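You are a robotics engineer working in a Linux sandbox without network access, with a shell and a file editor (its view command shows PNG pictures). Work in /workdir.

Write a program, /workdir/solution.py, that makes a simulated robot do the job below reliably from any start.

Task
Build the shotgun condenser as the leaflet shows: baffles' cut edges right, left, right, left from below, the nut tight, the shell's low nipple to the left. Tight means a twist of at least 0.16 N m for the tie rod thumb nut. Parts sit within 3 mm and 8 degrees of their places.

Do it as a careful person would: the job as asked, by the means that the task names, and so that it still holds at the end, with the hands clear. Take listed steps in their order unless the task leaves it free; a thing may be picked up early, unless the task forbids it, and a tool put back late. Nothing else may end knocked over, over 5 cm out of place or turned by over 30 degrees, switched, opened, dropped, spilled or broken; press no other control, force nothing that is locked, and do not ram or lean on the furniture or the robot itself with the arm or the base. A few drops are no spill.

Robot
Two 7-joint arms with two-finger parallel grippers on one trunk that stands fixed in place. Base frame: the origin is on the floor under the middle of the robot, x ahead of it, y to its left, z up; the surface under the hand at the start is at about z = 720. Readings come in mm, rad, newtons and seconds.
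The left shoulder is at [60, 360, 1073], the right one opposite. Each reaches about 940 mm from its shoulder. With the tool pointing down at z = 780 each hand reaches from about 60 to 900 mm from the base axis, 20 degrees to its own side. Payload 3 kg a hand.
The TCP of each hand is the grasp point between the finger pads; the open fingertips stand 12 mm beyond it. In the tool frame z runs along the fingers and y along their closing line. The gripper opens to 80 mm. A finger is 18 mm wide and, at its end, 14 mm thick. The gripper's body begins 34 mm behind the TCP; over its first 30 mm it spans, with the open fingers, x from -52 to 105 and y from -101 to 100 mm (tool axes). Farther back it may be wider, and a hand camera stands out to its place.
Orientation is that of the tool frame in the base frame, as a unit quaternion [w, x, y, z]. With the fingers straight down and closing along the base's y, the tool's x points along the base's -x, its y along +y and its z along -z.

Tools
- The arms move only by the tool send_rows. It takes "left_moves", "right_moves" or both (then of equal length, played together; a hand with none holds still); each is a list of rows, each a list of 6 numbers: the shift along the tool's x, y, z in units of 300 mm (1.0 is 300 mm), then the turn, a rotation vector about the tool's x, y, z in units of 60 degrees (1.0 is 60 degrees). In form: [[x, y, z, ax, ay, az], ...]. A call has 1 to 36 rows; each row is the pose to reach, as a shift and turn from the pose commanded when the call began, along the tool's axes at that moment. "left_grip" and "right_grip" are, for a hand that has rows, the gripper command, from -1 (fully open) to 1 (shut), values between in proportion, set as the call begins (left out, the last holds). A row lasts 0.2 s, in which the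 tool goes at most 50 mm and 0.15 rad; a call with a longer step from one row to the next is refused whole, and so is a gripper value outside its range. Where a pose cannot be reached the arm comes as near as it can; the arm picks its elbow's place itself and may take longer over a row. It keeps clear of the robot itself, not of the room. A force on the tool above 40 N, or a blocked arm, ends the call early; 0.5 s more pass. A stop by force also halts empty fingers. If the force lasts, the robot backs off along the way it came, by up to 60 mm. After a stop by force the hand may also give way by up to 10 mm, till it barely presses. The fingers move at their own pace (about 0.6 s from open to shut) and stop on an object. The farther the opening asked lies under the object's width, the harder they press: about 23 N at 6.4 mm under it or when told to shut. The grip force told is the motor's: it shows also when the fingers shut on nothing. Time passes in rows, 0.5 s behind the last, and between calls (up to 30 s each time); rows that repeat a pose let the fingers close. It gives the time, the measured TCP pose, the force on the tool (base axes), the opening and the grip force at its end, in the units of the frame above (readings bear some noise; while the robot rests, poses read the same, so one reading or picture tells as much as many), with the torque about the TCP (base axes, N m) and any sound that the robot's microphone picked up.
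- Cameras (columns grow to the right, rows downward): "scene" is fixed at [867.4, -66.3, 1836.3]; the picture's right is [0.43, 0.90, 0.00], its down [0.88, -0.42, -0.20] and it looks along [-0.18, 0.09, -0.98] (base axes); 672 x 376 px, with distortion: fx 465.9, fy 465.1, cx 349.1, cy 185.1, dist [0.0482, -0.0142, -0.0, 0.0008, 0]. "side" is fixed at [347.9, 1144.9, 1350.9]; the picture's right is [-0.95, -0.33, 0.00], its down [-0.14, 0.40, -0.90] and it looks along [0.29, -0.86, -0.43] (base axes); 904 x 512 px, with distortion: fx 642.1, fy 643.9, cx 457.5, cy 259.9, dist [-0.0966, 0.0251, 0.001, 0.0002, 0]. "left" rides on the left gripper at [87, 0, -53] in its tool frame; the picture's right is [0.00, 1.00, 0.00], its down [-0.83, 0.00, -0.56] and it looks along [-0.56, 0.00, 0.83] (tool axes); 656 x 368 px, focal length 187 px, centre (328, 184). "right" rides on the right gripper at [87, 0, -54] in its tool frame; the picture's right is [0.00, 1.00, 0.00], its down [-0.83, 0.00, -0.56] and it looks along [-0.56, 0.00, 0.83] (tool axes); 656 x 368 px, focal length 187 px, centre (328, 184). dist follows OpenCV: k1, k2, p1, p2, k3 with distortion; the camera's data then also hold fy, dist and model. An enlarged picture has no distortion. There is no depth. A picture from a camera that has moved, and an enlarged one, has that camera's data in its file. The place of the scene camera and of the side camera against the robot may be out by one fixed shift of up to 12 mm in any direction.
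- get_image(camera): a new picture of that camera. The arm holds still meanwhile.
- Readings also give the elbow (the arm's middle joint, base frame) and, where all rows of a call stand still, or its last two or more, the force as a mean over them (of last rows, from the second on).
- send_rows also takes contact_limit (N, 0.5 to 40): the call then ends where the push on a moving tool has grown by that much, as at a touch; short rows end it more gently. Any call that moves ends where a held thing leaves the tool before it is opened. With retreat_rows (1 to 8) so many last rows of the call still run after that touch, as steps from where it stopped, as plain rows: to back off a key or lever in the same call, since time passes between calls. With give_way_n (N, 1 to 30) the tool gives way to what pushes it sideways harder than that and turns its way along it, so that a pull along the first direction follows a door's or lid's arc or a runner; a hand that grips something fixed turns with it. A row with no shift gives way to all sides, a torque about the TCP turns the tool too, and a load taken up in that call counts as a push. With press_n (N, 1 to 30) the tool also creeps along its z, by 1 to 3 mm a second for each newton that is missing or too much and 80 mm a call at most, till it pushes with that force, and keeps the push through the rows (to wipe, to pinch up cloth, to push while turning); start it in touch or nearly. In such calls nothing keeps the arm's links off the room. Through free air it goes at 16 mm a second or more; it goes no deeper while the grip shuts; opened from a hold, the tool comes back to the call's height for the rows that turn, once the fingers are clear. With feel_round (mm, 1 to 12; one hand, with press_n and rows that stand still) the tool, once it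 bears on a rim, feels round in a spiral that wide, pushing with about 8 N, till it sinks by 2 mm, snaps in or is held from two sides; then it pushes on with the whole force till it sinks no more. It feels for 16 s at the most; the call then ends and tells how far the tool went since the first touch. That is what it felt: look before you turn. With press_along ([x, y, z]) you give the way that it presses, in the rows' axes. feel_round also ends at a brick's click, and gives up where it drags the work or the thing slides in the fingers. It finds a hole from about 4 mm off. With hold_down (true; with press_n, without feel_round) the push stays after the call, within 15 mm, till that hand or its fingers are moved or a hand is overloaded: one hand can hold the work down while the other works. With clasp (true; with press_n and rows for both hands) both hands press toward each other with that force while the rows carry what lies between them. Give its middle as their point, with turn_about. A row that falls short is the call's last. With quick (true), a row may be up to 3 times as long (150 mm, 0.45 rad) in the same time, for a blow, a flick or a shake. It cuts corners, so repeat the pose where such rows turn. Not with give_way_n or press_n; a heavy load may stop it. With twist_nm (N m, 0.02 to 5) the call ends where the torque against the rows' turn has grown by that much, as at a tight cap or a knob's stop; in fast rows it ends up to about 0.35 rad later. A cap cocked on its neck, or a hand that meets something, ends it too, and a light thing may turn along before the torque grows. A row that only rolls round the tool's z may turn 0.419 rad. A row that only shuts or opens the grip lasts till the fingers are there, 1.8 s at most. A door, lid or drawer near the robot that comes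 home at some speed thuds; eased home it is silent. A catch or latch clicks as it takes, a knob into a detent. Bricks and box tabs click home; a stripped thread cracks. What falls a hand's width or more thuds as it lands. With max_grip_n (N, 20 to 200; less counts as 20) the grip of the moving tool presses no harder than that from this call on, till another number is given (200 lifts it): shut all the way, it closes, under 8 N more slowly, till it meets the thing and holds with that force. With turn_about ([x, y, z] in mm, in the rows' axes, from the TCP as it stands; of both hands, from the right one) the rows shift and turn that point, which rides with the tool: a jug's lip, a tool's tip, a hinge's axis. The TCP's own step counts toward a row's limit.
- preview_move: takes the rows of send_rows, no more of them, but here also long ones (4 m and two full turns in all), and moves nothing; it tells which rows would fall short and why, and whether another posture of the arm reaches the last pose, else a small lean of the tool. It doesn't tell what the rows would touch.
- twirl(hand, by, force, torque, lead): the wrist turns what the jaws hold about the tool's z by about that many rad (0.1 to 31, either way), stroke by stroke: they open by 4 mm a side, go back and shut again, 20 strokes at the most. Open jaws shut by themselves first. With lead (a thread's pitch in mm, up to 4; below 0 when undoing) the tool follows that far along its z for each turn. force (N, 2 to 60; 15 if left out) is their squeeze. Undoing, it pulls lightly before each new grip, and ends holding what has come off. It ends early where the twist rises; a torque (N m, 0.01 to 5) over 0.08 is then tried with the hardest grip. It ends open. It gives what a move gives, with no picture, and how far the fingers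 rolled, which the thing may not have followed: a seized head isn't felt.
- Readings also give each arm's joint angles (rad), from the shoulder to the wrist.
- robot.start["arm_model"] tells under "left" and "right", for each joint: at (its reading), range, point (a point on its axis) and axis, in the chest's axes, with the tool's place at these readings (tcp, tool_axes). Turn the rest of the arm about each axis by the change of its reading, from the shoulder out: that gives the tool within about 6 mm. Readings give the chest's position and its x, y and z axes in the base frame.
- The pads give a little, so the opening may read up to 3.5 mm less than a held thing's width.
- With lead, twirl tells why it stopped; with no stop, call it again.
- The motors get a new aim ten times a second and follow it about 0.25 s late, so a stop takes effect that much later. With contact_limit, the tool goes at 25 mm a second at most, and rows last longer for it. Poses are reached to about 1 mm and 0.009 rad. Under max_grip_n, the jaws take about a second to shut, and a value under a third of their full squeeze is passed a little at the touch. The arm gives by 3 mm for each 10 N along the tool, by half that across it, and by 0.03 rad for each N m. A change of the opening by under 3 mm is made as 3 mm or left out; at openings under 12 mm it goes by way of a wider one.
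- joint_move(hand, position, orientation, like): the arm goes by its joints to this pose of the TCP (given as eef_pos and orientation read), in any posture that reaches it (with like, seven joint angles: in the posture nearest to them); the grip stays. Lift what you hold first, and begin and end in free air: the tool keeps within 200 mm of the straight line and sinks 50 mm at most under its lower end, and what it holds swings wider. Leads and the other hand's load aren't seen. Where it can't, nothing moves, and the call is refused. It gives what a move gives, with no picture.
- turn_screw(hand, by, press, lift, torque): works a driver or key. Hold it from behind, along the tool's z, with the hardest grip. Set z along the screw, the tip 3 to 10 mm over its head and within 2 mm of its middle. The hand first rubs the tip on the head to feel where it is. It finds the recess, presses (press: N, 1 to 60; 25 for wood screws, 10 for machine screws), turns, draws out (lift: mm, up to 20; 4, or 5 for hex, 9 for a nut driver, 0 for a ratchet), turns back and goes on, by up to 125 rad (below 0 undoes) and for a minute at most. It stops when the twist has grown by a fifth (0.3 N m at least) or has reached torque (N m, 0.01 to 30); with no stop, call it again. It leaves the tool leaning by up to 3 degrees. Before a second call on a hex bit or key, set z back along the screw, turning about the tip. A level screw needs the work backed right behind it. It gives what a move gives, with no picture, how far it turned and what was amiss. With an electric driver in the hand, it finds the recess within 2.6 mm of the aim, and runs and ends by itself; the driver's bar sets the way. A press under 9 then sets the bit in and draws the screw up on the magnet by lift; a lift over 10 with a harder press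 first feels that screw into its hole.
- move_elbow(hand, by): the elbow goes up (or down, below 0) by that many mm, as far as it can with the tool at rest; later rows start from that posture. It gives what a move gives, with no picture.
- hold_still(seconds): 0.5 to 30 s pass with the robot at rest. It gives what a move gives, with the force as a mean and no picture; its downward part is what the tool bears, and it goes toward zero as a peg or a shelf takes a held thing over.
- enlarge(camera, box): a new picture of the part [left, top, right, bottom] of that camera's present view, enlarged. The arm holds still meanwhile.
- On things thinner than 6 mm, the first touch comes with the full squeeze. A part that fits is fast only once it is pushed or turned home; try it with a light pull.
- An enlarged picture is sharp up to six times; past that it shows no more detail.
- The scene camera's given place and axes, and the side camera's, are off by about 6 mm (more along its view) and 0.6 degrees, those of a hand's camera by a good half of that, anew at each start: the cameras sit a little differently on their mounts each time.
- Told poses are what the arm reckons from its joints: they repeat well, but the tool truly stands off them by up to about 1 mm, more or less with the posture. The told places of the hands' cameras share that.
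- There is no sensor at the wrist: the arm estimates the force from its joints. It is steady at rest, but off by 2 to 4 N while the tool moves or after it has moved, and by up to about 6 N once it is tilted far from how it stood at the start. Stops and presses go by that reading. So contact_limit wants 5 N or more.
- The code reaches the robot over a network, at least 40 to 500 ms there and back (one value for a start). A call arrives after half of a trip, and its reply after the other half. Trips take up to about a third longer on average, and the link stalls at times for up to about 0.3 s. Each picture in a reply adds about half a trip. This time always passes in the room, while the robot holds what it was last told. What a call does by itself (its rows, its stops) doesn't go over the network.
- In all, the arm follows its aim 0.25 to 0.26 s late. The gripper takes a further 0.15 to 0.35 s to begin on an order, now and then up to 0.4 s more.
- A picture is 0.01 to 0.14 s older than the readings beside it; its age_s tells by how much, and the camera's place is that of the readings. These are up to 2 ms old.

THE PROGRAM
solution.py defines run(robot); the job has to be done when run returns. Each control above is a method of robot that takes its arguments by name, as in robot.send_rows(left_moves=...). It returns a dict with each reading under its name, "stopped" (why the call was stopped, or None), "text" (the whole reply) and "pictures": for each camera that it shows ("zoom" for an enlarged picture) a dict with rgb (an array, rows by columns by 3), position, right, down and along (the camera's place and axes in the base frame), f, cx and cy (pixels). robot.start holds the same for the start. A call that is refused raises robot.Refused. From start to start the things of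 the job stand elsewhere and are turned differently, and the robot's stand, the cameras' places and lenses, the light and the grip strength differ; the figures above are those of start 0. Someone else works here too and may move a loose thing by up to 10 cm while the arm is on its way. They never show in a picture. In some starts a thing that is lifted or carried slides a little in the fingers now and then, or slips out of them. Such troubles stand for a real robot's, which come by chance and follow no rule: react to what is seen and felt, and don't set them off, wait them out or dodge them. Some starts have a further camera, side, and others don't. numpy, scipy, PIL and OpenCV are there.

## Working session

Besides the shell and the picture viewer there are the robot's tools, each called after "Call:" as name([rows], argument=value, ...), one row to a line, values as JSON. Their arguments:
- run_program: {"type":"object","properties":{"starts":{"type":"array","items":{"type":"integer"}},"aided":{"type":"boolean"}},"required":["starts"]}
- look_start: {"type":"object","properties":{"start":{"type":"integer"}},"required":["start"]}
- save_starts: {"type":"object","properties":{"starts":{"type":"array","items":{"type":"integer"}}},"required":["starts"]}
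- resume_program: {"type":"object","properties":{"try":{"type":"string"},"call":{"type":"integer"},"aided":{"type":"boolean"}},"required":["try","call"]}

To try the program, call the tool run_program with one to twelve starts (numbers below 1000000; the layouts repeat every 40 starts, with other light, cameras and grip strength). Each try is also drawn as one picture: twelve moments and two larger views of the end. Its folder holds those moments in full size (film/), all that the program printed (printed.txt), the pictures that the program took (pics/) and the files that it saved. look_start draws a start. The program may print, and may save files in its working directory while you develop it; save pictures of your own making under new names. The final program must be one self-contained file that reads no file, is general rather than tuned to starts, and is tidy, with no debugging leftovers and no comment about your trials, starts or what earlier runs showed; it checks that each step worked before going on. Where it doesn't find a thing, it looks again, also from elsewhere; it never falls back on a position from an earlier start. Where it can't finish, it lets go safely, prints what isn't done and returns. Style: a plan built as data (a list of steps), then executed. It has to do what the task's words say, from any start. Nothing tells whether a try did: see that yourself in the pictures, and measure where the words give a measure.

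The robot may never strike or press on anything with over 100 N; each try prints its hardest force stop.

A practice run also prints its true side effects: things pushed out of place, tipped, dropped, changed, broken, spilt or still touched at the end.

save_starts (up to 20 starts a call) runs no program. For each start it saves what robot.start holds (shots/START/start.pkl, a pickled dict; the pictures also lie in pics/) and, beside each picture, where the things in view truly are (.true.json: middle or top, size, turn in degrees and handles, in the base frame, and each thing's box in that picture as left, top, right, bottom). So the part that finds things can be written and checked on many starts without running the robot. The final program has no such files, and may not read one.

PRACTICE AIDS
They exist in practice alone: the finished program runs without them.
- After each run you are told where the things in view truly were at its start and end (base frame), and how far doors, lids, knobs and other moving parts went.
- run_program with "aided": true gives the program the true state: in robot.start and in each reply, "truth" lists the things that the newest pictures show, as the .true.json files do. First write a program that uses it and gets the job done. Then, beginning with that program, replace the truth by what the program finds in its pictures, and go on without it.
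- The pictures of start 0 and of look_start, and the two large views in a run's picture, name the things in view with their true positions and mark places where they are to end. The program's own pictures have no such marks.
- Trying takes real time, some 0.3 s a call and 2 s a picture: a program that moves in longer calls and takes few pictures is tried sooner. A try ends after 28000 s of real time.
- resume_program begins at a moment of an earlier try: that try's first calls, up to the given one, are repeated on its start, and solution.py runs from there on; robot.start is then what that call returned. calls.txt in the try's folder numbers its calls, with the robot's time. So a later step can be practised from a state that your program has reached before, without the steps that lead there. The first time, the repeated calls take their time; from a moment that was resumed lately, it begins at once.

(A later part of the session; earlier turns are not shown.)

View /workdir/v/a.png

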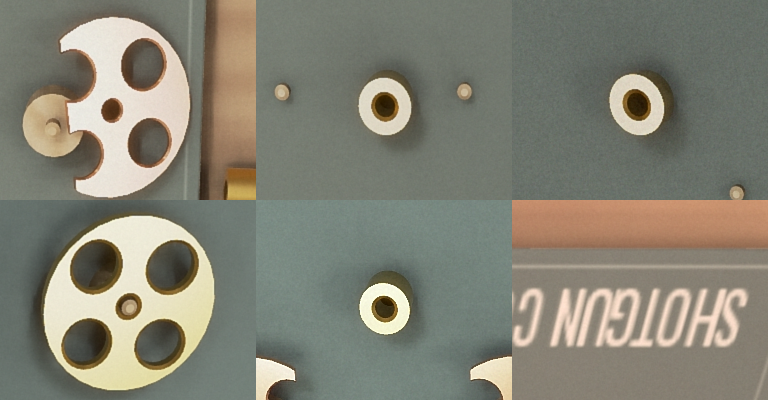

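```bash
cd /workdir && wc -l src/*.py && cat src/10_geometry.py src/20_kit.py
```

```text
  250 src/10_geometry.py
  200 src/20_kit.py
  185 src/30_vision.py
  131 src/35_finding.py
  135 src/40_hand.py
  239 src/50_holds.py
  172 src/60_bench.py
  253 src/70_work.py
  143 src/80_plan.py
   59 src/base0.py
   41 src/dev_log.py
   28 src/exp_survey.py
 1836 total
"""Builds the shotgun condenser.

The hand cameras are calibrated on the condenser's base. Every part is then found by matching
its edges, taken, measured in the fingers against the base, put on and checked in a picture.
Lengths are in mm, angles in degrees unless a name says otherwise, poses are 4 x 4 matrices.
"""
import functools
import itertools
from dataclasses import dataclass, replace

import cv2
import numpy as np
from scipy.spatial.transform import Rotation

# ---------------------------------------------------------------- poses

X, Y, Z = np.eye(3)
DOWN = np.diag([-1.0, 1.0, -1.0, 1.0])


def shift(x=0.0, y=0.0, z=0.0):
    pose = np.eye(4)
    pose[:3, 3] = x, y, z
    return pose


def turn(axis, degrees):
    pose = np.eye(4)
    pose[:3, :3] = Rotation.from_rotvec(np.multiply(axis, degrees), degrees=True).as_matrix()
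    return pose


def inverse(pose):
    return np.linalg.inv(pose)


def apply(pose, points):
    return np.asarray(points, float) @ pose[:3, :3].T + pose[:3, 3]


def unit(vectors):
    return vectors / (np.linalg.norm(vectors, axis=-1, keepdims=True) + 1e-12)


def rotation_of(pose):
    """The pose's turn as a rotation vector."""
    return Rotation.from_matrix(pose[:3, :3]).as_rotvec(degrees=True)


def twist(vector):
    """The pose of a shift and a rotation vector."""
    return shift(*vector[:3]) @ turn(vector[3:], 1.0)


def about(point, motion):
    """The motion, carried out about a point."""
    return shift(*point) @ motion @ shift(*-np.asarray(point))


def raised(pose, height):
    return shift(z=height) @ pose


def apart(a, b):
    """The distance and the angle between two poses."""
    change = inverse(a) @ b
    return np.linalg.norm(change[:3, 3]), np.degrees(np.arccos(np.clip((change[:3, :3].trace() - 1) / 2, -1, 1)))


def angle_between(a, b):
    return np.degrees(np.arccos(np.clip(unit(a) @ unit(b), -1, 1)))


def bearing(vector):
    return np.degrees(np.arctan2(vector[1], vector[0]))


def wrap(degrees, middle=0.0, period=360.0):
    return (degrees - middle + period / 2) % period - period / 2 + middle


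def tool_turn(yaw, pitch=0.0, roll=0.0):
    """Fingers down; a positive pitch points them away from the hand's camera."""
    return turn(Z, yaw) @ turn(X, roll) @ turn(Y, -pitch) @ DOWN


def tool_angles(pose):
    """The yaw, pitch and roll of tool_turn."""
    return np.degrees([np.arctan2(-pose[0, 1], pose[1, 1]), np.arctan2(-pose[2, 0], -pose[2, 2]),
                       np.arcsin(np.clip(pose[2, 1], -1, 1))])


# ---------------------------------------------------------------- shapes

class Solids:
    """Boxes and cylinders, each given as (pose of its middle, half sizes, is round)."""

    def __init__(self, members):
        self.members = list(members)
        self.poses = np.array([m[0] for m in self.members]).reshape(-1, 4, 4)
        self.halves = np.array([m[1] for m in self.members], float).reshape(-1, 1, 3)
        self.round = np.array([m[2] for m in self.members], bool).reshape(-1, 1)

    def __add__(self, other):
        return Solids(self.members + other.members)

    def at(self, pose):
        return Solids((pose @ p, half, is_round) for p, half, is_round in self.members)

    def near(self, point, distance):
        return Solids(itertools.compress(self.members, self.distances(np.array([point]))[:, 0] < distance))

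    def local(self, points):
        return (points[None] - self.poses[:, None, :3, 3]) @ self.poses[:, :3, :3]

    def distances(self, points):
        local = self.local(points)
        over = np.abs(local) - self.halves
        radial = np.hypot(local[..., 0], local[..., 1]) - self.halves[..., 0]
        over[..., 0] = np.where(self.round, radial, over[..., 0])
        over[..., 1] = np.where(self.round, -1e3, over[..., 1])
        outside = np.linalg.norm(np.maximum(over, 0), axis=-1)
        return outside + np.minimum(over.max(-1), 0)

    def distance(self, points):
        """The least distance of the points from the solids, below zero inside one."""
        return self.distances(points).min(initial=1e3)

    def hide(self, points, eye):
        """Which of the points a solid hides from the eye."""
        start = self.local(points)
        way = self.local(eye[None]) - start + 1e-9
        half = self.halves - 0.25
        ends = np.stack([(-half - start) / way, (half - start) / way])
        enter, leave = ends.min(0).max(-1), ends.max(0).min(-1)
        a = (way[..., :2] ** 2).sum(-1)
        b = (way[..., :2] * start[..., :2]).sum(-1)
        root = np.sqrt(np.maximum(b * b - a * ((start[..., :2] ** 2).sum(-1) - half[..., 0] ** 2), 0))
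        enter = np.where(self.round, np.maximum(enter, (-b - root) / a), enter)
        leave = np.where(self.round, np.minimum(leave, (-b + root) / a), leave)
        return (np.maximum(enter, 0) < np.minimum(leave, 1)).any(0)


class Shape:
    """A rigid thing: its sharp edges, its round walls, its solids and points on its surface."""

    def __init__(self):
        self.edges = np.zeros((0, 2, 3))
        self.walls = []
        self.solids = Solids([])
        self.cloud = np.zeros((0, 3))

    def joined(self, other, pose=np.eye(4)):
        both = Shape()
        both.edges = self.edges
        both.add_edge(apply(pose, other.edges[:, 0]), other.edges[:, 1] @ pose[:3, :3].T)
        both.walls = self.walls + [(apply(pose, a), apply(pose, b), ra, rb) for a, b, ra, rb in other.walls]
        both.solids = self.solids + other.solids.at(pose)
        both.cloud = np.concatenate([self.cloud, apply(pose, other.cloud)])
        return both

    def near(self, point, distance):
        """The solids and surface points about a place."""
        piece = Shape()
        piece.solids = self.solids.near(point, distance)
        piece.cloud = self.cloud[np.linalg.norm(self.cloud - point, axis=1) < distance]
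        return piece

    def clearance(self, other, pose):
        """The gap to another shape that stands at the pose."""
        return min(self.solids.distance(apply(pose, other.cloud)),
                   other.solids.distance(apply(inverse(pose), self.cloud)))

    @staticmethod
    def circle(radius, z, count):
        angles = (np.arange(count) + 0.5) * 2 * np.pi / count
        out = np.stack([np.cos(angles), np.sin(angles), np.zeros(count)], 1)
        return radius * out + z * Z, np.cross(Z, out)

    def add_edge(self, points, tangents):
        self.edges = np.concatenate([self.edges, np.stack([points, tangents], 1)])
        return self

    def ring(self, radius, z, on=np.eye(4)):
        points, tangents = self.circle(radius, z, int(20 + 2 * radius))
        return self.add_edge(apply(on, points), tangents @ on[:3, :3].T)

    def line(self, a, b):
        way = np.subtract(b, a, dtype=float)
        count = int(4 + np.linalg.norm(way) / 6)
        points = np.add(a, np.linspace(0.1, 0.9, count)[:, None] * way)
        return self.add_edge(points, np.tile(unit(way), (count, 1)))

    def keep_edges(self, test):
        self.edges = self.edges[test(self.edges[:, 0])]
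        return self

    def barrel(self, z0, z1, r0, r1=None, on=np.eye(4), outlined=True, bevel=0.0):
        """A cylinder, or a cone's frustum, along z; bevelled ends hide nothing."""
        r1 = r0 if r1 is None else r1
        if outlined:
            self.walls.append((apply(on, z0 * Z), apply(on, z1 * Z), r0, r1))
        count = 1 if r0 == r1 else 5
        heights, radii = np.linspace(z0 + bevel, z1 - bevel, count + 1), np.linspace(r0, r1, count + 1)
        for k in range(count):
            radius, half = radii[k:k + 2].min(), (heights[k + 1] - heights[k]) / 2
            self.solids += Solids([(on @ shift(z=heights[k] + half), (radius, radius, half), True)])
        for t in np.linspace(0, 1, int(2 + (z1 - z0) / 12)):
            radius = r0 + t * (r1 - r0)
            points = self.circle(radius, z0 + t * (z1 - z0), int(6 + 1.2 * radius))[0]
            self.cloud = np.concatenate([self.cloud, apply(on, points)])
        return self

    def box(self, xs, ys, zs, on=np.eye(4), spacing=20.0):
        low, high = np.sort([xs, ys, zs], axis=1).T.astype(float)
        self.solids += Solids([(on @ shift(*(low + high) / 2), (high - low) / 2, False)])
        if spacing:
            steps = [np.linspace(a, b, int(2 + (b - a) / spacing)) for a, b in zip(low, high)]
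            grid = np.stack(np.meshgrid(*steps), -1).reshape(-1, 3)
            on_edge = ((grid == low) | (grid == high)).sum(1) >= 2
            self.cloud = np.concatenate([self.cloud, apply(on, grid[on_edge])])
        return self

    def outline(self, pose, eye, blockers=None):
        """Points and tangents of the edges that show from the eye, well clear of the blockers' own."""
        eye_local = apply(inverse(pose), eye)
        pieces = [self.edges]
        for a, b, ra, rb in self.walls:
            length = np.linalg.norm(b - a)
            axis = (b - a) / length
            height = (eye_local - a) @ axis
            out = eye_local - a - height * axis
            cosine = (ra + (rb - ra) * height / length) / (np.linalg.norm(out) + 1e-9)
            if abs(cosine) > 0.9:
                continue
            t = np.linspace(0.08, 0.92, int(5 + length / 4))[:, None]
            for side in (-1, 1):
                rim = cosine * unit(out) + side * np.sqrt(1 - cosine ** 2) * np.cross(axis, unit(out))
                way = b + rb * rim - a - ra * rim
                pieces.append(np.stack([a + ra * rim + t * way, np.tile(unit(way), (len(t), 1))], 1))
        edges = np.concatenate(pieces)
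        edges = edges[~self.solids.hide(edges[:, 0], eye_local)]
        points, tangents = apply(pose, edges[:, 0]), edges[:, 1] @ pose[:3, :3].T
        if blockers is not None:
            aside = 0.8 * unit(np.cross(Z, eye - points))
            shown = ~(blockers.hide(points + aside, eye) | blockers.hide(points - aside, eye))
            points, tangents = points[shown], tangents[shown]
        return points, tangents


# ---------------------------------------------------------------- the kit
# A part's origin is the middle of its underside as built. The station's origin is where the
# tie rod's axis meets the mat's top.

HOLES = [(11, 11), (11, -11), (-11, -11), (-11, 11)]
TABLE_Z, PLATE_Z, SEAT_Z, PLUG_Z, ROD_TIP_Z = -12.0, 16.0, 36.0, 48.0, 151.5
TUBE_LENGTH, SHELL_LENGTH, SPACER_HEIGHT, BAFFLE_THICKNESS, SHEET_THICKNESS = 103.0, 103.1, 15.0, 2.5, 6.0
TUBE_TOP_Z, CUT_Y = SEAT_Z + TUBE_LENGTH, 13.5
MAT_X, MAT_Y = (-171, 131), (-422, 422)
TUBE_PEGS = [(80, y) for y in (180, 240, 300, 360)]
BAFFLE_PINS = [(0, y) for y in (135, 215, 295, 375)]
SPACER_PEGS = [(-80, y) for y in (165, 215, 265, 315, 365)]
SHEET_PIN, NUT_PEG, SHELL_DISC = (-60, -190), (-60, -290), (65, -220)
PIN_SEAT_Z = 12.0


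def base_shape():
    shape = Shape().box((-60, 60), (-90, 90), (0, PLATE_Z))
    corners = [(-59.3, -89.3), (59.3, -89.3), (59.3, 89.3), (-59.3, 89.3)]
    for a, b in zip(corners, corners[1:] + corners[:1]):
        shape.line((*a, PLATE_Z), (*b, PLATE_Z))
    for z0, z1, radius in ((PLATE_Z, 22, 42), (22, SEAT_Z, 28.5), (SEAT_Z, PLUG_Z, 25)):
        shape.barrel(z0, z1, radius).ring(radius, z0).ring(radius, z1)
    for hole in HOLES:
        shape.ring(7.45, PLUG_Z, shift(*hole))
    return shape.barrel(PLUG_Z, ROD_TIP_Z, 2.42)


def tube_shape():
    shape = Shape().barrel(0, TUBE_LENGTH, 6.35, bevel=1.5)
    return shape.ring(5.85, 0).ring(5.85, TUBE_LENGTH).ring(5.35, TUBE_LENGTH)


def tube_tops_shape():
    shape = Shape()
    for hole in HOLES:
        shape.ring(5.85, 0, shift(*hole)).ring(5.35, 0, shift(*hole))
    return shape


def spacer_shape():
    shape = Shape().barrel(0, SPACER_HEIGHT, 7.2)
    for z in (0, SPACER_HEIGHT):
        shape.ring(7.2, z).ring(3.85, z)
    return shape


def baffle_shape():
    top = BAFFLE_THICKNESS
    shape = Shape().barrel(0, top, 24.85, outlined=False).ring(24.85, 0).ring(24.85, top).ring(3.55, top)
    for hole in HOLES:
        shape.ring(7.27, top, shift(*hole))
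    shape.keep_edges(lambda points: points[:, 1] < CUT_Y - 0.5)
    shape.cloud = shape.cloud[shape.cloud[:, 1] < CUT_Y]
    return shape.line((-4.2, CUT_Y, top), (4.2, CUT_Y, top))


def sheet_shape():
    top = SHEET_THICKNESS
    shape = Shape().barrel(0, top, 24.85, outlined=False).ring(24.85, 0).ring(24.85, top).ring(3.9, top)
    for hole in HOLES:
        shape.ring(7.65, top, shift(*hole))
    return shape


def nut_shape():
    shape = Shape().barrel(0, 5, 7.5, outlined=False).barrel(5, 14.2, 11.7).barrel(13, 15, 10.7, outlined=False)
    return shape.ring(7.5, 0).ring(2.9, 0).ring(11.7, 5.1).ring(10.72, 15).ring(2.9, 15)


def shell_shape(nipples=True):
    """The low nipple points along +y."""
    shape = Shape().barrel(0, SHELL_LENGTH, 27, bevel=0.3).ring(26.85, 0).ring(26.85, SHELL_LENGTH)
    for z, side in ((29.8, 1), (SHELL_LENGTH - 29.8, -1)) if nipples else ():
        on = shift(z=z) @ turn(X, -90 * side)
        shape.barrel(28, 45.3, 6.35, on=on).barrel(45.3, 52.3, 7.25, 5.65, on=on)
        shape.ring(7.25, 45.3, on).ring(5.65, 52.3, on)
    return shape


def cone_shape():
    shape = Shape().barrel(0, 17.9, 28.5).barrel(17.9, 48, 25.8, 11.3).barrel(48, 68.1, 11.3)
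    return shape.ring(28.5, 0).ring(28.5, 17.9).ring(11.3, 48).ring(11.3, 68.1).ring(10.07, 68.1)


def fixtures_shape():
    """The table and its neighbour, the mat with its pegs, and the room that the leaflet's easel may take."""
    shape = Shape().box((-800, 800), (-1200, 1200), (TABLE_Z - 60, TABLE_Z), spacing=None)
    shape.box((-800, 800), (590, 1200), (TABLE_Z - 60, 15), spacing=None)
    shape.box(MAT_X, MAT_Y, (TABLE_Z - 60, 0), spacing=None)
    posts = ([(p, 5.2, 25) for p in TUBE_PEGS] + [(p, 2.6, 8) for p in SPACER_PEGS]
             + [(p, 9, PIN_SEAT_Z) for p in BAFFLE_PINS + [SHEET_PIN]]
             + [(p, 2.6, 19) for p in BAFFLE_PINS + [SHEET_PIN]] + [(NUT_PEG, 2.2, 5), (SHELL_DISC, 23, 6)])
    for place, radius, height in posts:
        shape.barrel(0, height, radius, on=shift(*place))
    return shape.box((0, 30), (70, 700), (0, 300), on=shift(165, 0, TABLE_Z) @ turn(Y, 30), spacing=None)


@functools.lru_cache(maxsize=None)
def finger_shape(opening):
    """The fingers in the tool's frame."""
    shape = Shape()
    for side in (-1, 1):
        inner = side * opening / 2
        shape.box((-9, 9), (inner, inner + side * 14), (-7, 12), spacing=6)
        shape.box((-10, 10), (inner + side * 6, inner + side * 21), (-16, -7), spacing=10)
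        shape.box((-11, 11), (inner + side * 3, inner + side * 27), (-34, -16), spacing=10)
    return shape


def palm_shape():
    """The gripper's body, its camera and the wrist in the tool's frame, with some room to spare."""
    return (Shape().box((-25, 25), (-105, 105), (-105, -31)).box((-59, 35), (-27, 27), (-105, -48))
            .box((22, 117), (-23, 23), (-120, -52)).box((-65, 65), (-65, 65), (-270, -105), spacing=60))


def snag_shape(opening):
    """Where something must be that has stopped the fingertips."""
    shape = Shape()
    for side in (-1, 1):
        shape.box((-9, 9), (side * opening / 2, side * (opening / 2 + 14)), (12, 16))
    return shape


BASE, TUBE_TOPS, PALM = base_shape(), tube_tops_shape(), palm_shape()
GROUND = BASE.joined(fixtures_shape())


def resting(shape, pose):
    """The pose, raised or lowered till the shape's lowest point is on the mat's level."""
    return raised(pose, -apply(pose, shape.cloud)[:, 2].min())


@dataclass(eq=False)
class Kind:
    """A kind of part: how it looks, how it can lie and how it can be held."""
    name: str
    shape: Shape
    height: float
    width: float                    # between the fingers
    grips: tuple                    # where on its axis the pads can take it; the first is for building it in
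    attitudes: dict                 # for each tilt in which it can rest, the yaws that look different
    tolerance: float                # the step in which it is searched for
    lean: float = 18.0              # how far from level it may be let go, and still settle
    homes: tuple = ()               # its poses on the kit's pegs
    period: int = 0                 # the turn about its axis that leaves it the same; 0 for any
    flip: np.ndarray = None         # the axis of a half turn with which it may as well be built in
    spins: tuple = tuple(range(0, 360, 15))     # the tool's yaws at which it can be held
    plain: Shape = None             # its shape without the features on its side

    @property
    def middle(self):
        return self.height / 2 * Z

    def rests(self, tilts):
        """Its poses on the mat's level, with its middle over the origin."""
        return [resting(self.shape, turn(Z, yaw) @ turn(Y, tilt) @ shift(*-self.middle))
                for tilt in tilts for yaw in self.attitudes[tilt]]


TUBE = Kind("tube", tube_shape(), TUBE_LENGTH, 12.7, (97, 70, 51.5), {0: [0], 90: range(0, 180, 6)}, 2.0, lean=0,
            flip=X, homes=tuple(shift(*peg) for peg in TUBE_PEGS))
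SPACER = Kind("spacer", spacer_shape(), SPACER_HEIGHT, 14.4, (10,), {0: [0], 90: range(0, 180, 15)}, 1.2, flip=X)
BAFFLE = Kind("baffle", baffle_shape(), BAFFLE_THICKNESS, 49.7, (1,), {0: range(0, 360, 15)}, 1.5, period=360, flip=Y,
              homes=tuple(shift(*pin, PIN_SEAT_Z) @ turn(Z, 180 * k) for k, pin in enumerate(BAFFLE_PINS)),
              spins=(75, 90, 105, 255, 270, 285))
SHEET = Kind("tube sheet", sheet_shape(), SHEET_THICKNESS, 49.7, (4,), {0: range(0, 90, 15)}, 1.5, period=90, flip=X,
             homes=(shift(*SHEET_PIN, PIN_SEAT_Z),))
NUT = Kind("thumb nut", nut_shape(), 15.0, 23.0, (10,), {0: [0], 180: [0], 90: range(0, 360, 20)}, 1.2)
SHELL = Kind("shell", shell_shape(), SHELL_LENGTH, 54.4, (95, 51.5, 9), {0: [0], 90: range(-90, 90, 6)}, 2.0, lean=9,
             period=360, plain=shell_shape(nipples=False))
CONE = Kind("cone", cone_shape(), 68.0, 22.6, (60,), {0: [0], 16: range(0, 360, 45), 109: range(0, 360, 15)}, 2.0)


@dataclass(eq=False)
class Part:
    kind: Kind
    pose: np.ndarray

    @property
    def middle(self):
        return apply(self.pose, self.kind.middle)

    @property
    def cloud(self):
        return apply(self.pose, self.kind.shape.cloud)

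    @property
    def tilt(self):
        return angle_between(self.pose[:3, 2], Z)

    def poses(self):
        """Its pose, and the same turned over where that makes no difference."""
        if self.kind.flip is None:
            return [self.pose]
        return [self.pose, self.pose @ about(self.kind.middle, turn(self.kind.flip, 180))]


def with_parts(shape, parts):
    return functools.reduce(lambda whole, part: whole.joined(part.kind.shape, part.pose), parts, shape)
```

```bash
cd /workdir && cat src/30_vision.py src/35_finding.py
```

```text
# ---------------------------------------------------------------- matching shapes to pictures

def told_pose(picture):
    """The camera's pose as the picture gives it."""
    u, _, vt = np.linalg.svd(np.array([picture["right"], picture["down"], picture["along"]], float).T)
    pose = shift(*picture["position"])
    pose[:3, :3] = u @ vt
    return pose


def pieced(tiles):
    """One picture of tiles that lie one above the other, their exposures evened out."""
    even = [tiles[0].astype(np.float32)]
    for tile in tiles[1:]:
        even.append(tile * np.median((even[-1][-2:].mean(0) + 1) / (tile[:2].mean(0) + 1), axis=0))
    whole = np.concatenate(even)
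    return whole * np.mean(tiles) / whole.mean()


class View:
    """A picture and its camera in the station's frame; mount corrects the camera's told pose."""

    def __init__(self, picture, station, mount, blockers=None):
        self.told = inverse(station) @ told_pose(picture)
        self.camera = self.told @ mount
        self.focal = picture["f"]
        self.centre = np.array([picture["cx"], picture["cy"]], float)
        self.image = cv2.GaussianBlur(picture["rgb"].astype(np.float32), (0, 0), 0.8)
        self.size = np.array(self.image.shape[1::-1])
        self.blockers = blockers
        self.fields = {}

    @property
    def eye(self):
        return self.camera[:3, 3]

    def local(self, points):
        return (np.asarray(points, float) - self.eye) @ self.camera[:3, :3]

    def project(self, points):
        local = self.local(points)
        return self.centre + self.focal * local[..., :2] / np.maximum(local[..., 2:], 1.0)

    def pixels_per_mm(self, point):
        return self.focal / max(self.local(point)[2], 20.0)

    def shows(self, pixels, margin=2):
        return ((pixels > margin) & (pixels < self.size - 1 - margin)).all(-1)

    def outline(self, shape, pose, blocked=True):
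        """The shape's unhidden edge points, their pixels, and the edge's normals there."""
        points, tangents = shape.outline(pose, self.eye, self.blockers if blocked else None)
        pixels = self.project(points)
        along = unit(self.project(points + 0.1 * tangents) - pixels)
        return points, pixels, along[:, ::-1] * (1, -1)

    def edge_field(self, scale):
        """Edge strength (0 to 1) and doubled edge angle as a complex picture, shrunk by scale."""
        if scale not in self.fields:
            image = cv2.resize(self.image, None, fx=1 / scale, fy=1 / scale, interpolation=cv2.INTER_AREA)
            if scale > 1:
                image = cv2.GaussianBlur(image, (0, 0), 0.6)
            slope = (cv2.Sobel(image, -1, 1, 0) + 1j * cv2.Sobel(image, -1, 0, 1)) / 8
            doubled = (slope * slope).sum(-1) / ((np.abs(slope) ** 2).sum(-1) + 16.0)
            self.fields[scale] = np.pad(doubled, 1).astype(np.complex64)
        return self.fields[scale]

    def agreement(self, shape, pose, offsets, tolerance, most_points):
        """How well the picture's edges follow the outline, for each offset of the pose."""
        points, _, normals = self.outline(shape, pose, blocked=np.ptp(offsets) < 40)
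        if len(points) < 8:
            return np.zeros(len(offsets))
        chosen = np.linspace(0, len(points) - 1, min(len(points), most_points)).astype(int)
        scale = int(np.clip(round(tolerance * self.pixels_per_mm(points.mean(0))), 1, 16))
        edge_field = self.edge_field(scale)
        local = (self.local(points[chosen])[None] + (offsets @ self.camera[:3, :3])[:, None]).astype(np.float32)
        zoom = np.float32(self.focal / scale) / np.maximum(local[..., 2], 1)
        origin = ((self.centre + 0.5) / scale + 1).astype(np.float32)
        columns = np.clip(local[..., 0] * zoom + origin[0], 0, edge_field.shape[1] - 1).astype(np.int32)
        rows = np.clip(local[..., 1] * zoom + origin[1], 0, edge_field.shape[0] - 1).astype(np.int32)
        expected = (normals[chosen, 0] - 1j * normals[chosen, 1]) ** 2
        return (edge_field[rows, columns] * expected.astype(np.complex64)).real.mean(1)

    def nearest_edges(self, pixels, normals, reach):
        """The signed distance along each normal to the likeliest edge, and a weight for it."""
        steps = np.arange(-reach - 1, reach + 1.01, 0.5)
        line = pixels[:, None] + normals[:, None] * steps[:, None]
        along = (normals[:, ::-1] * (1, -1))[:, None]
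        colours = sum(cv2.remap(self.image, (line + k * along).astype(np.float32), None, cv2.INTER_LINEAR,
                                borderMode=cv2.BORDER_REPLICATE) for k in (-1, 0, 1)) / 3
        slope = np.linalg.norm(colours[:, 2:] - colours[:, :-2], axis=2)
        before, here, after, steps = slope[:, :-2], slope[:, 1:-1], slope[:, 2:], steps[2:-2]
        merit = ((here >= after) & (here > before)) * np.minimum(here, 15) * np.exp(-(steps / reach) ** 2)
        best = np.arange(len(pixels)), merit.argmax(1)
        bend = np.minimum(before[best] - 2 * here[best] + after[best], -1e-6)
        distance = steps[best[1]] + np.clip(0.25 * (before[best] - after[best]) / bend, -0.5, 0.5)
        return distance, np.clip((here[best] - 1.5) / 5, 0, 1) * (merit[best] > 0)

    def constraints(self, shape, pose, reach_mm):
        """Edge points, how their pixels move across the edge per mm, their misses and weights."""
        points, pixels, normals = self.outline(shape, pose)
        shown = self.shows(pixels)
        if not shown.any():
            return np.zeros((0, 3)), np.zeros((0, 3)), np.zeros(0), np.zeros(0), np.zeros(0)
        points, pixels, normals = points[shown], pixels[shown], normals[shown]
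        reach = float(np.clip(round(reach_mm * self.pixels_per_mm(points.mean(0))), 2, 24))
        misses, weights = self.nearest_edges(pixels, normals, reach)
        depthwise = -((pixels - self.centre) * normals).sum(1, keepdims=True)
        slopes = np.hstack([self.focal * normals, depthwise]) / self.local(points)[:, 2:]
        return points, slopes @ self.camera[:3, :3].T, misses, weights, np.full(len(points), reach)


def motion_rows(points, slopes, pose):
    """How the edge pixels move with a twist in the pose's own axes."""
    axes = pose[:3, :3]
    return np.hstack([slopes @ axes, np.radians(np.cross(points - pose[:3, 3], slopes) @ axes)])


def robust_step(rows, misses, weights, reaches, spread, so_far):
    """The change that best explains the misses, held back by the prior's spread."""
    prior = 1 / np.maximum(spread, 1e-4) ** 2
    step = np.zeros(len(prior))
    for _ in range(6):
        trust = weights / (1 + (3 * (misses - rows @ step) / reaches) ** 2) ** 2
        step = np.linalg.solve((rows.T * trust) @ rows + np.diag(prior), (rows.T * trust) @ misses - prior * so_far)
    return step


def quality(views, shape, pose):
    """The share of the outline that the pictures bear out, from about 0 to 1."""
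    return float(np.mean([v.agreement(shape, pose, np.zeros((1, 3)), 0.25, 999)[0] for v in views]))


def refine(views, shape, pose, spread, pivot=None, reach=2.0):
    """Fits the pose to the edges; spread is its doubt as a twist about the pivot's axes."""
    pivot = pose if pivot is None else pivot
    relative, total = inverse(pivot) @ pose, np.zeros(6)
    for reach_mm in np.geomspace(reach, 0.35, 7):
        found = [v.constraints(shape, pivot @ relative, reach_mm) for v in views]
        points, slopes, *rest = map(np.concatenate, zip(*found))
        step = robust_step(motion_rows(points, slopes, pivot), *rest, np.array(spread, float), total)
        pivot, total = pivot @ twist(step), total + step
    return pivot @ relative


def search(views, shape, poses, offsets, tolerance, count=1, most_points=70):
    """The best matches among the poses, each tried at all offsets, as (score, pose)."""
    matches = []
    for pose in poses:
        scores = sum(v.agreement(shape, pose, offsets, tolerance, most_points) for v in views) / len(views)
        for _ in range(count):
            best = scores.argmax()
            matches.append((float(scores[best]), shift(*offsets[best]) @ pose))
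            scores[np.linalg.norm(offsets - offsets[best], axis=1) < 5 * tolerance] = -1
    return sorted(matches, key=lambda match: -match[0])


def grid(step, x=0.0, y=0.0, z=0.0):
    """Offsets within the given distances from zero."""
    axes = [step * np.arange(-int(size / step), int(size / step) + 1) for size in (x, y, z)]
    return np.stack(np.meshgrid(*axes), -1).reshape(-1, 3)


def calibrate(views, pose):
    """The base's pose and the camera's mount that together fit views from several sides."""
    spread = np.array([20, 20, 20, 0.1, 0.1, 5, 4, 4, 4, 0.5, 0.5, 0.5])
    mount, total = np.eye(4), np.zeros(12)
    seen = [search([v], BASE, [pose], grid(1.0, 14, 14), 1.0, most_points=200)[0][1] for v in views]
    for stage, reach_mm in enumerate((0, 0, 2.5, 2.0, 1.5, 1.0, 0.7, 0.5, 0.4, 0.4)):
        blocks = []
        for view, rough in zip(views, seen):
            points, slopes, misses, weights, reaches = view.constraints(BASE, pose, reach_mm)
            if stage < 2:
                view_shift = view.told @ inverse(view.camera) @ (pose[:3, 3].tolist() + [1])
                misses = slopes @ (view.camera[:3, :3] @ view.told[:3, :3].T @ (rough[:3, 3] - view_shift[:3]))
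                weights, reaches = np.full(len(points), 0.005), np.full(len(points), 60.0)
            rows = np.hstack([motion_rows(points, slopes, pose), -motion_rows(points, slopes, view.camera)])
            blocks.append((rows, misses, weights, reaches))
        step = robust_step(*map(np.concatenate, zip(*blocks)), spread, total)
        pose, mount, total = pose @ twist(step[:6]), mount @ twist(step[6:]), total + step
        for view in views:
            view.camera = view.told @ mount
    return pose, mount


# ---------------------------------------------------------------- finding parts

LEVELS = (TABLE_Z, 0.0, 6.0, PIN_SEAT_Z, PLATE_Z)


def shown_share(view, part, shape):
    """The share of the part's outline, by its length in the picture, that nothing hides."""
    cell = 2 * view.pixels_per_mm(part.middle)
    shown, whole = (len(np.unique(view.outline(shape, part.pose, blocked)[1] // cell, axis=0))
                    for blocked in (True, False))
    return shown / whole


def warm_share(view, part):
    """The share of the part's picture that has the colour or the glare of brass and copper."""
    pixels = view.project(0.2 * part.middle + 0.8 * part.cloud)
    columns, rows = pixels[view.shows(pixels)].astype(int).T
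    red, _, blue = view.image[rows, columns].T
    return ((red > 1.3 * blue) | (red > 248)).sum() / len(pixels)


def credit(view, part, shape):
    """A weight for a match, small where much of it is hidden or has the wrong colour."""
    return min(1.0, 2 * shown_share(view, part, shape)) * min(1.0, 3 * warm_share(view, part))


def evidence(view, part, shape):
    return quality([view], shape, part.pose) * credit(view, part, shape)


def best_of(view, parts, shape):
    return max(((evidence(view, part, shape), part) for part in parts), key=lambda match: match[0])


def borne(view, part):
    """The part, slid along the line of sight onto each top that can bear it."""
    sight = part.middle - view.eye
    for level in LEVELS:
        moved = Part(part.kind, shift(*sight * (level - part.cloud[:, 2].min()) / sight[2]) @ part.pose)
        gap = GROUND.solids.distance(moved.cloud)
        if gap > -4 and min(gap, GROUND.solids.distance(moved.pose[None, :3, 3])) < 1.5:
            yield moved


def spun(view, part, span=180):
    """The part, turned about its axis to where its side features match best."""
    if part.kind.plain is None:
        return part
    spins = [part.pose @ turn(Z, angle) for angle in range(-span, span, 4)]
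    pose = search([view], part.kind.shape, spins, np.zeros((1, 3)), 1.2, most_points=999)[0][1]
    return Part(part.kind, refine([view], part.kind.shape, pose, (0, 0, 0, 0, 0, 5)))


def settled(view, rough):
    """The best fit near a rough pose, as (evidence, part): on a level top or else in any attitude."""
    kind, shape = rough.kind, rough.kind.plain or rough.kind.shape

    def fit(part, spread):
        return Part(kind, refine([view], shape, part.pose, spread, shift(*part.middle), 1.5 * kind.tolerance))

    def centred(part):
        offsets = grid(kind.tolerance / 2, 3 * kind.tolerance, 3 * kind.tolerance)
        return Part(kind, search([view], shape, [part.pose], offsets, kind.tolerance / 2)[0][1])

    starts = list(borne(view, centred(rough))) or [rough]
    score, level = best_of(view, [fit(part, (3, 3, 0.3, 0, 0, 8)) for part in starts], shape)
    free = fit(fit(level, (3, 3, 3, 8, 8, 8)), (3, 3, 3, 8, 8, 8))
    free_score = evidence(view, free, shape)
    leaning = free_score > score + 0.15 and abs(GROUND.solids.distance(free.cloud)) < 2.5
    return (free_score, free) if leaning else (score, level)


def pieces(middle, half, largest):
    """The middles of equal pieces of an area, and their half size."""
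    counts = np.ceil(np.divide(half, largest)).astype(int)
    size = np.divide(half, counts)
    return [middle + (2 * np.array(k) + 1) * size - half for k in np.ndindex(*counts)], size


def leads(view, kind, middle, half, tilts, level=0.0):
    """Matches of a kind of part in an area, as (evidence, part)."""
    shape = kind.plain or kind.shape
    places, size = pieces(middle, half, 50)
    poses = [shift(*place, level) @ rest for rest in kind.rests(tilts) for place in places]
    matches = search([view], shape, poses, grid(kind.tolerance, *size + kind.tolerance), kind.tolerance, count=4)
    distinct = []
    for part in [Part(kind, pose) for score, pose in matches[:200] if score > 0.2]:
        if len(distinct) < 8 and all(np.linalg.norm(part.middle - other.middle) > 6 for other in distinct):
            distinct += [part] if credit(view, part, shape) > 0.75 else []
    return [settled(view, part) for part in distinct]


def identified(view, part):
    """The best fit where a part is thought to be, as (evidence, part); if that is poor, in each attitude."""
    kind = part.kind
    score, seen = settled(view, part)
    for tilt in kind.attitudes if score < 0.75 else ():
        for other in leads(view, kind, part.middle[:2], (10, 10), [tilt], part.cloud[:, 2].min()):
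            if other[0] > score + 0.05:
                score, seen = other
    return score, spun(view, seen)


def in_fingers(view, part, tool):
    """The best fit of a held part, as (quality, part); it may have slid or tipped between the pads."""
    kind, shape = part.kind, part.kind.plain or part.kind.shape

    def weight(pose):
        """Small for a flat part seen edge on, which fits any straight line."""
        facing = abs(unit(view.eye - pose[:3, 3]) @ pose[:3, 2])
        return np.sqrt(min(1.0, facing / 0.3)) if kind.height < kind.width / 4 else 1.0

    pivot = tool @ shift(z=4)
    tips = np.arange(-60, 60.1, np.clip(150 / kind.height, 1.5, 3))
    poses = [pivot @ turn(Y, tip) @ inverse(pivot) @ part.pose for tip in tips]
    matches = search([view], shape, poses, grid(1.0, 10, 0, 14) @ tool[:3, :3].T, 1.0, most_points=120)
    slid = sorted(matches, key=lambda match: -match[0] * weight(match[1]))[:3]
    kept, free = (0.5, 0.5, 0.5, 0.4, 0.4, 1.5), (4, 1, 4, 0.7, 8, 4)
    trials = [(1.0, part.pose, kept), (0.96, part.pose, free)] + [(0.87, pose, free) for _, pose in slid]
    fits = [(odds, refine([view], shape, pose, spread, pivot)) for odds, pose, spread in trials]
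    note("fits", *[f"{quality([view], shape, f):.2f}{show(inverse(pivot) @ f @ inverse(part.pose) @ pivot)}" for _, f in fits[:3]])  #dev
    best = max(fits, key=lambda fit: fit[0] * quality([view], shape, fit[1]) * weight(fit[1]))[1]
    return quality([view], shape, best), Part(kind, best)


def bundle_twist(view, base):
    """How far the tubes' tops are turned about the rod, as (quality, angle)."""
    poses = [base @ shift(z=TUBE_TOP_Z) @ turn(Z, angle) for angle in np.arange(-18, 18.1, 1.5)]
    rough = search([view], TUBE_TOPS, poses, grid(0.5, 2.5, 2.5), 0.5, most_points=999)[0][1]
    pose = refine([view], TUBE_TOPS, rough, (1, 1, 0.05, 0, 0, 2), reach=0.8)
    return quality([view], TUBE_TOPS, pose), rotation_of(inverse(base) @ pose)[2]
```

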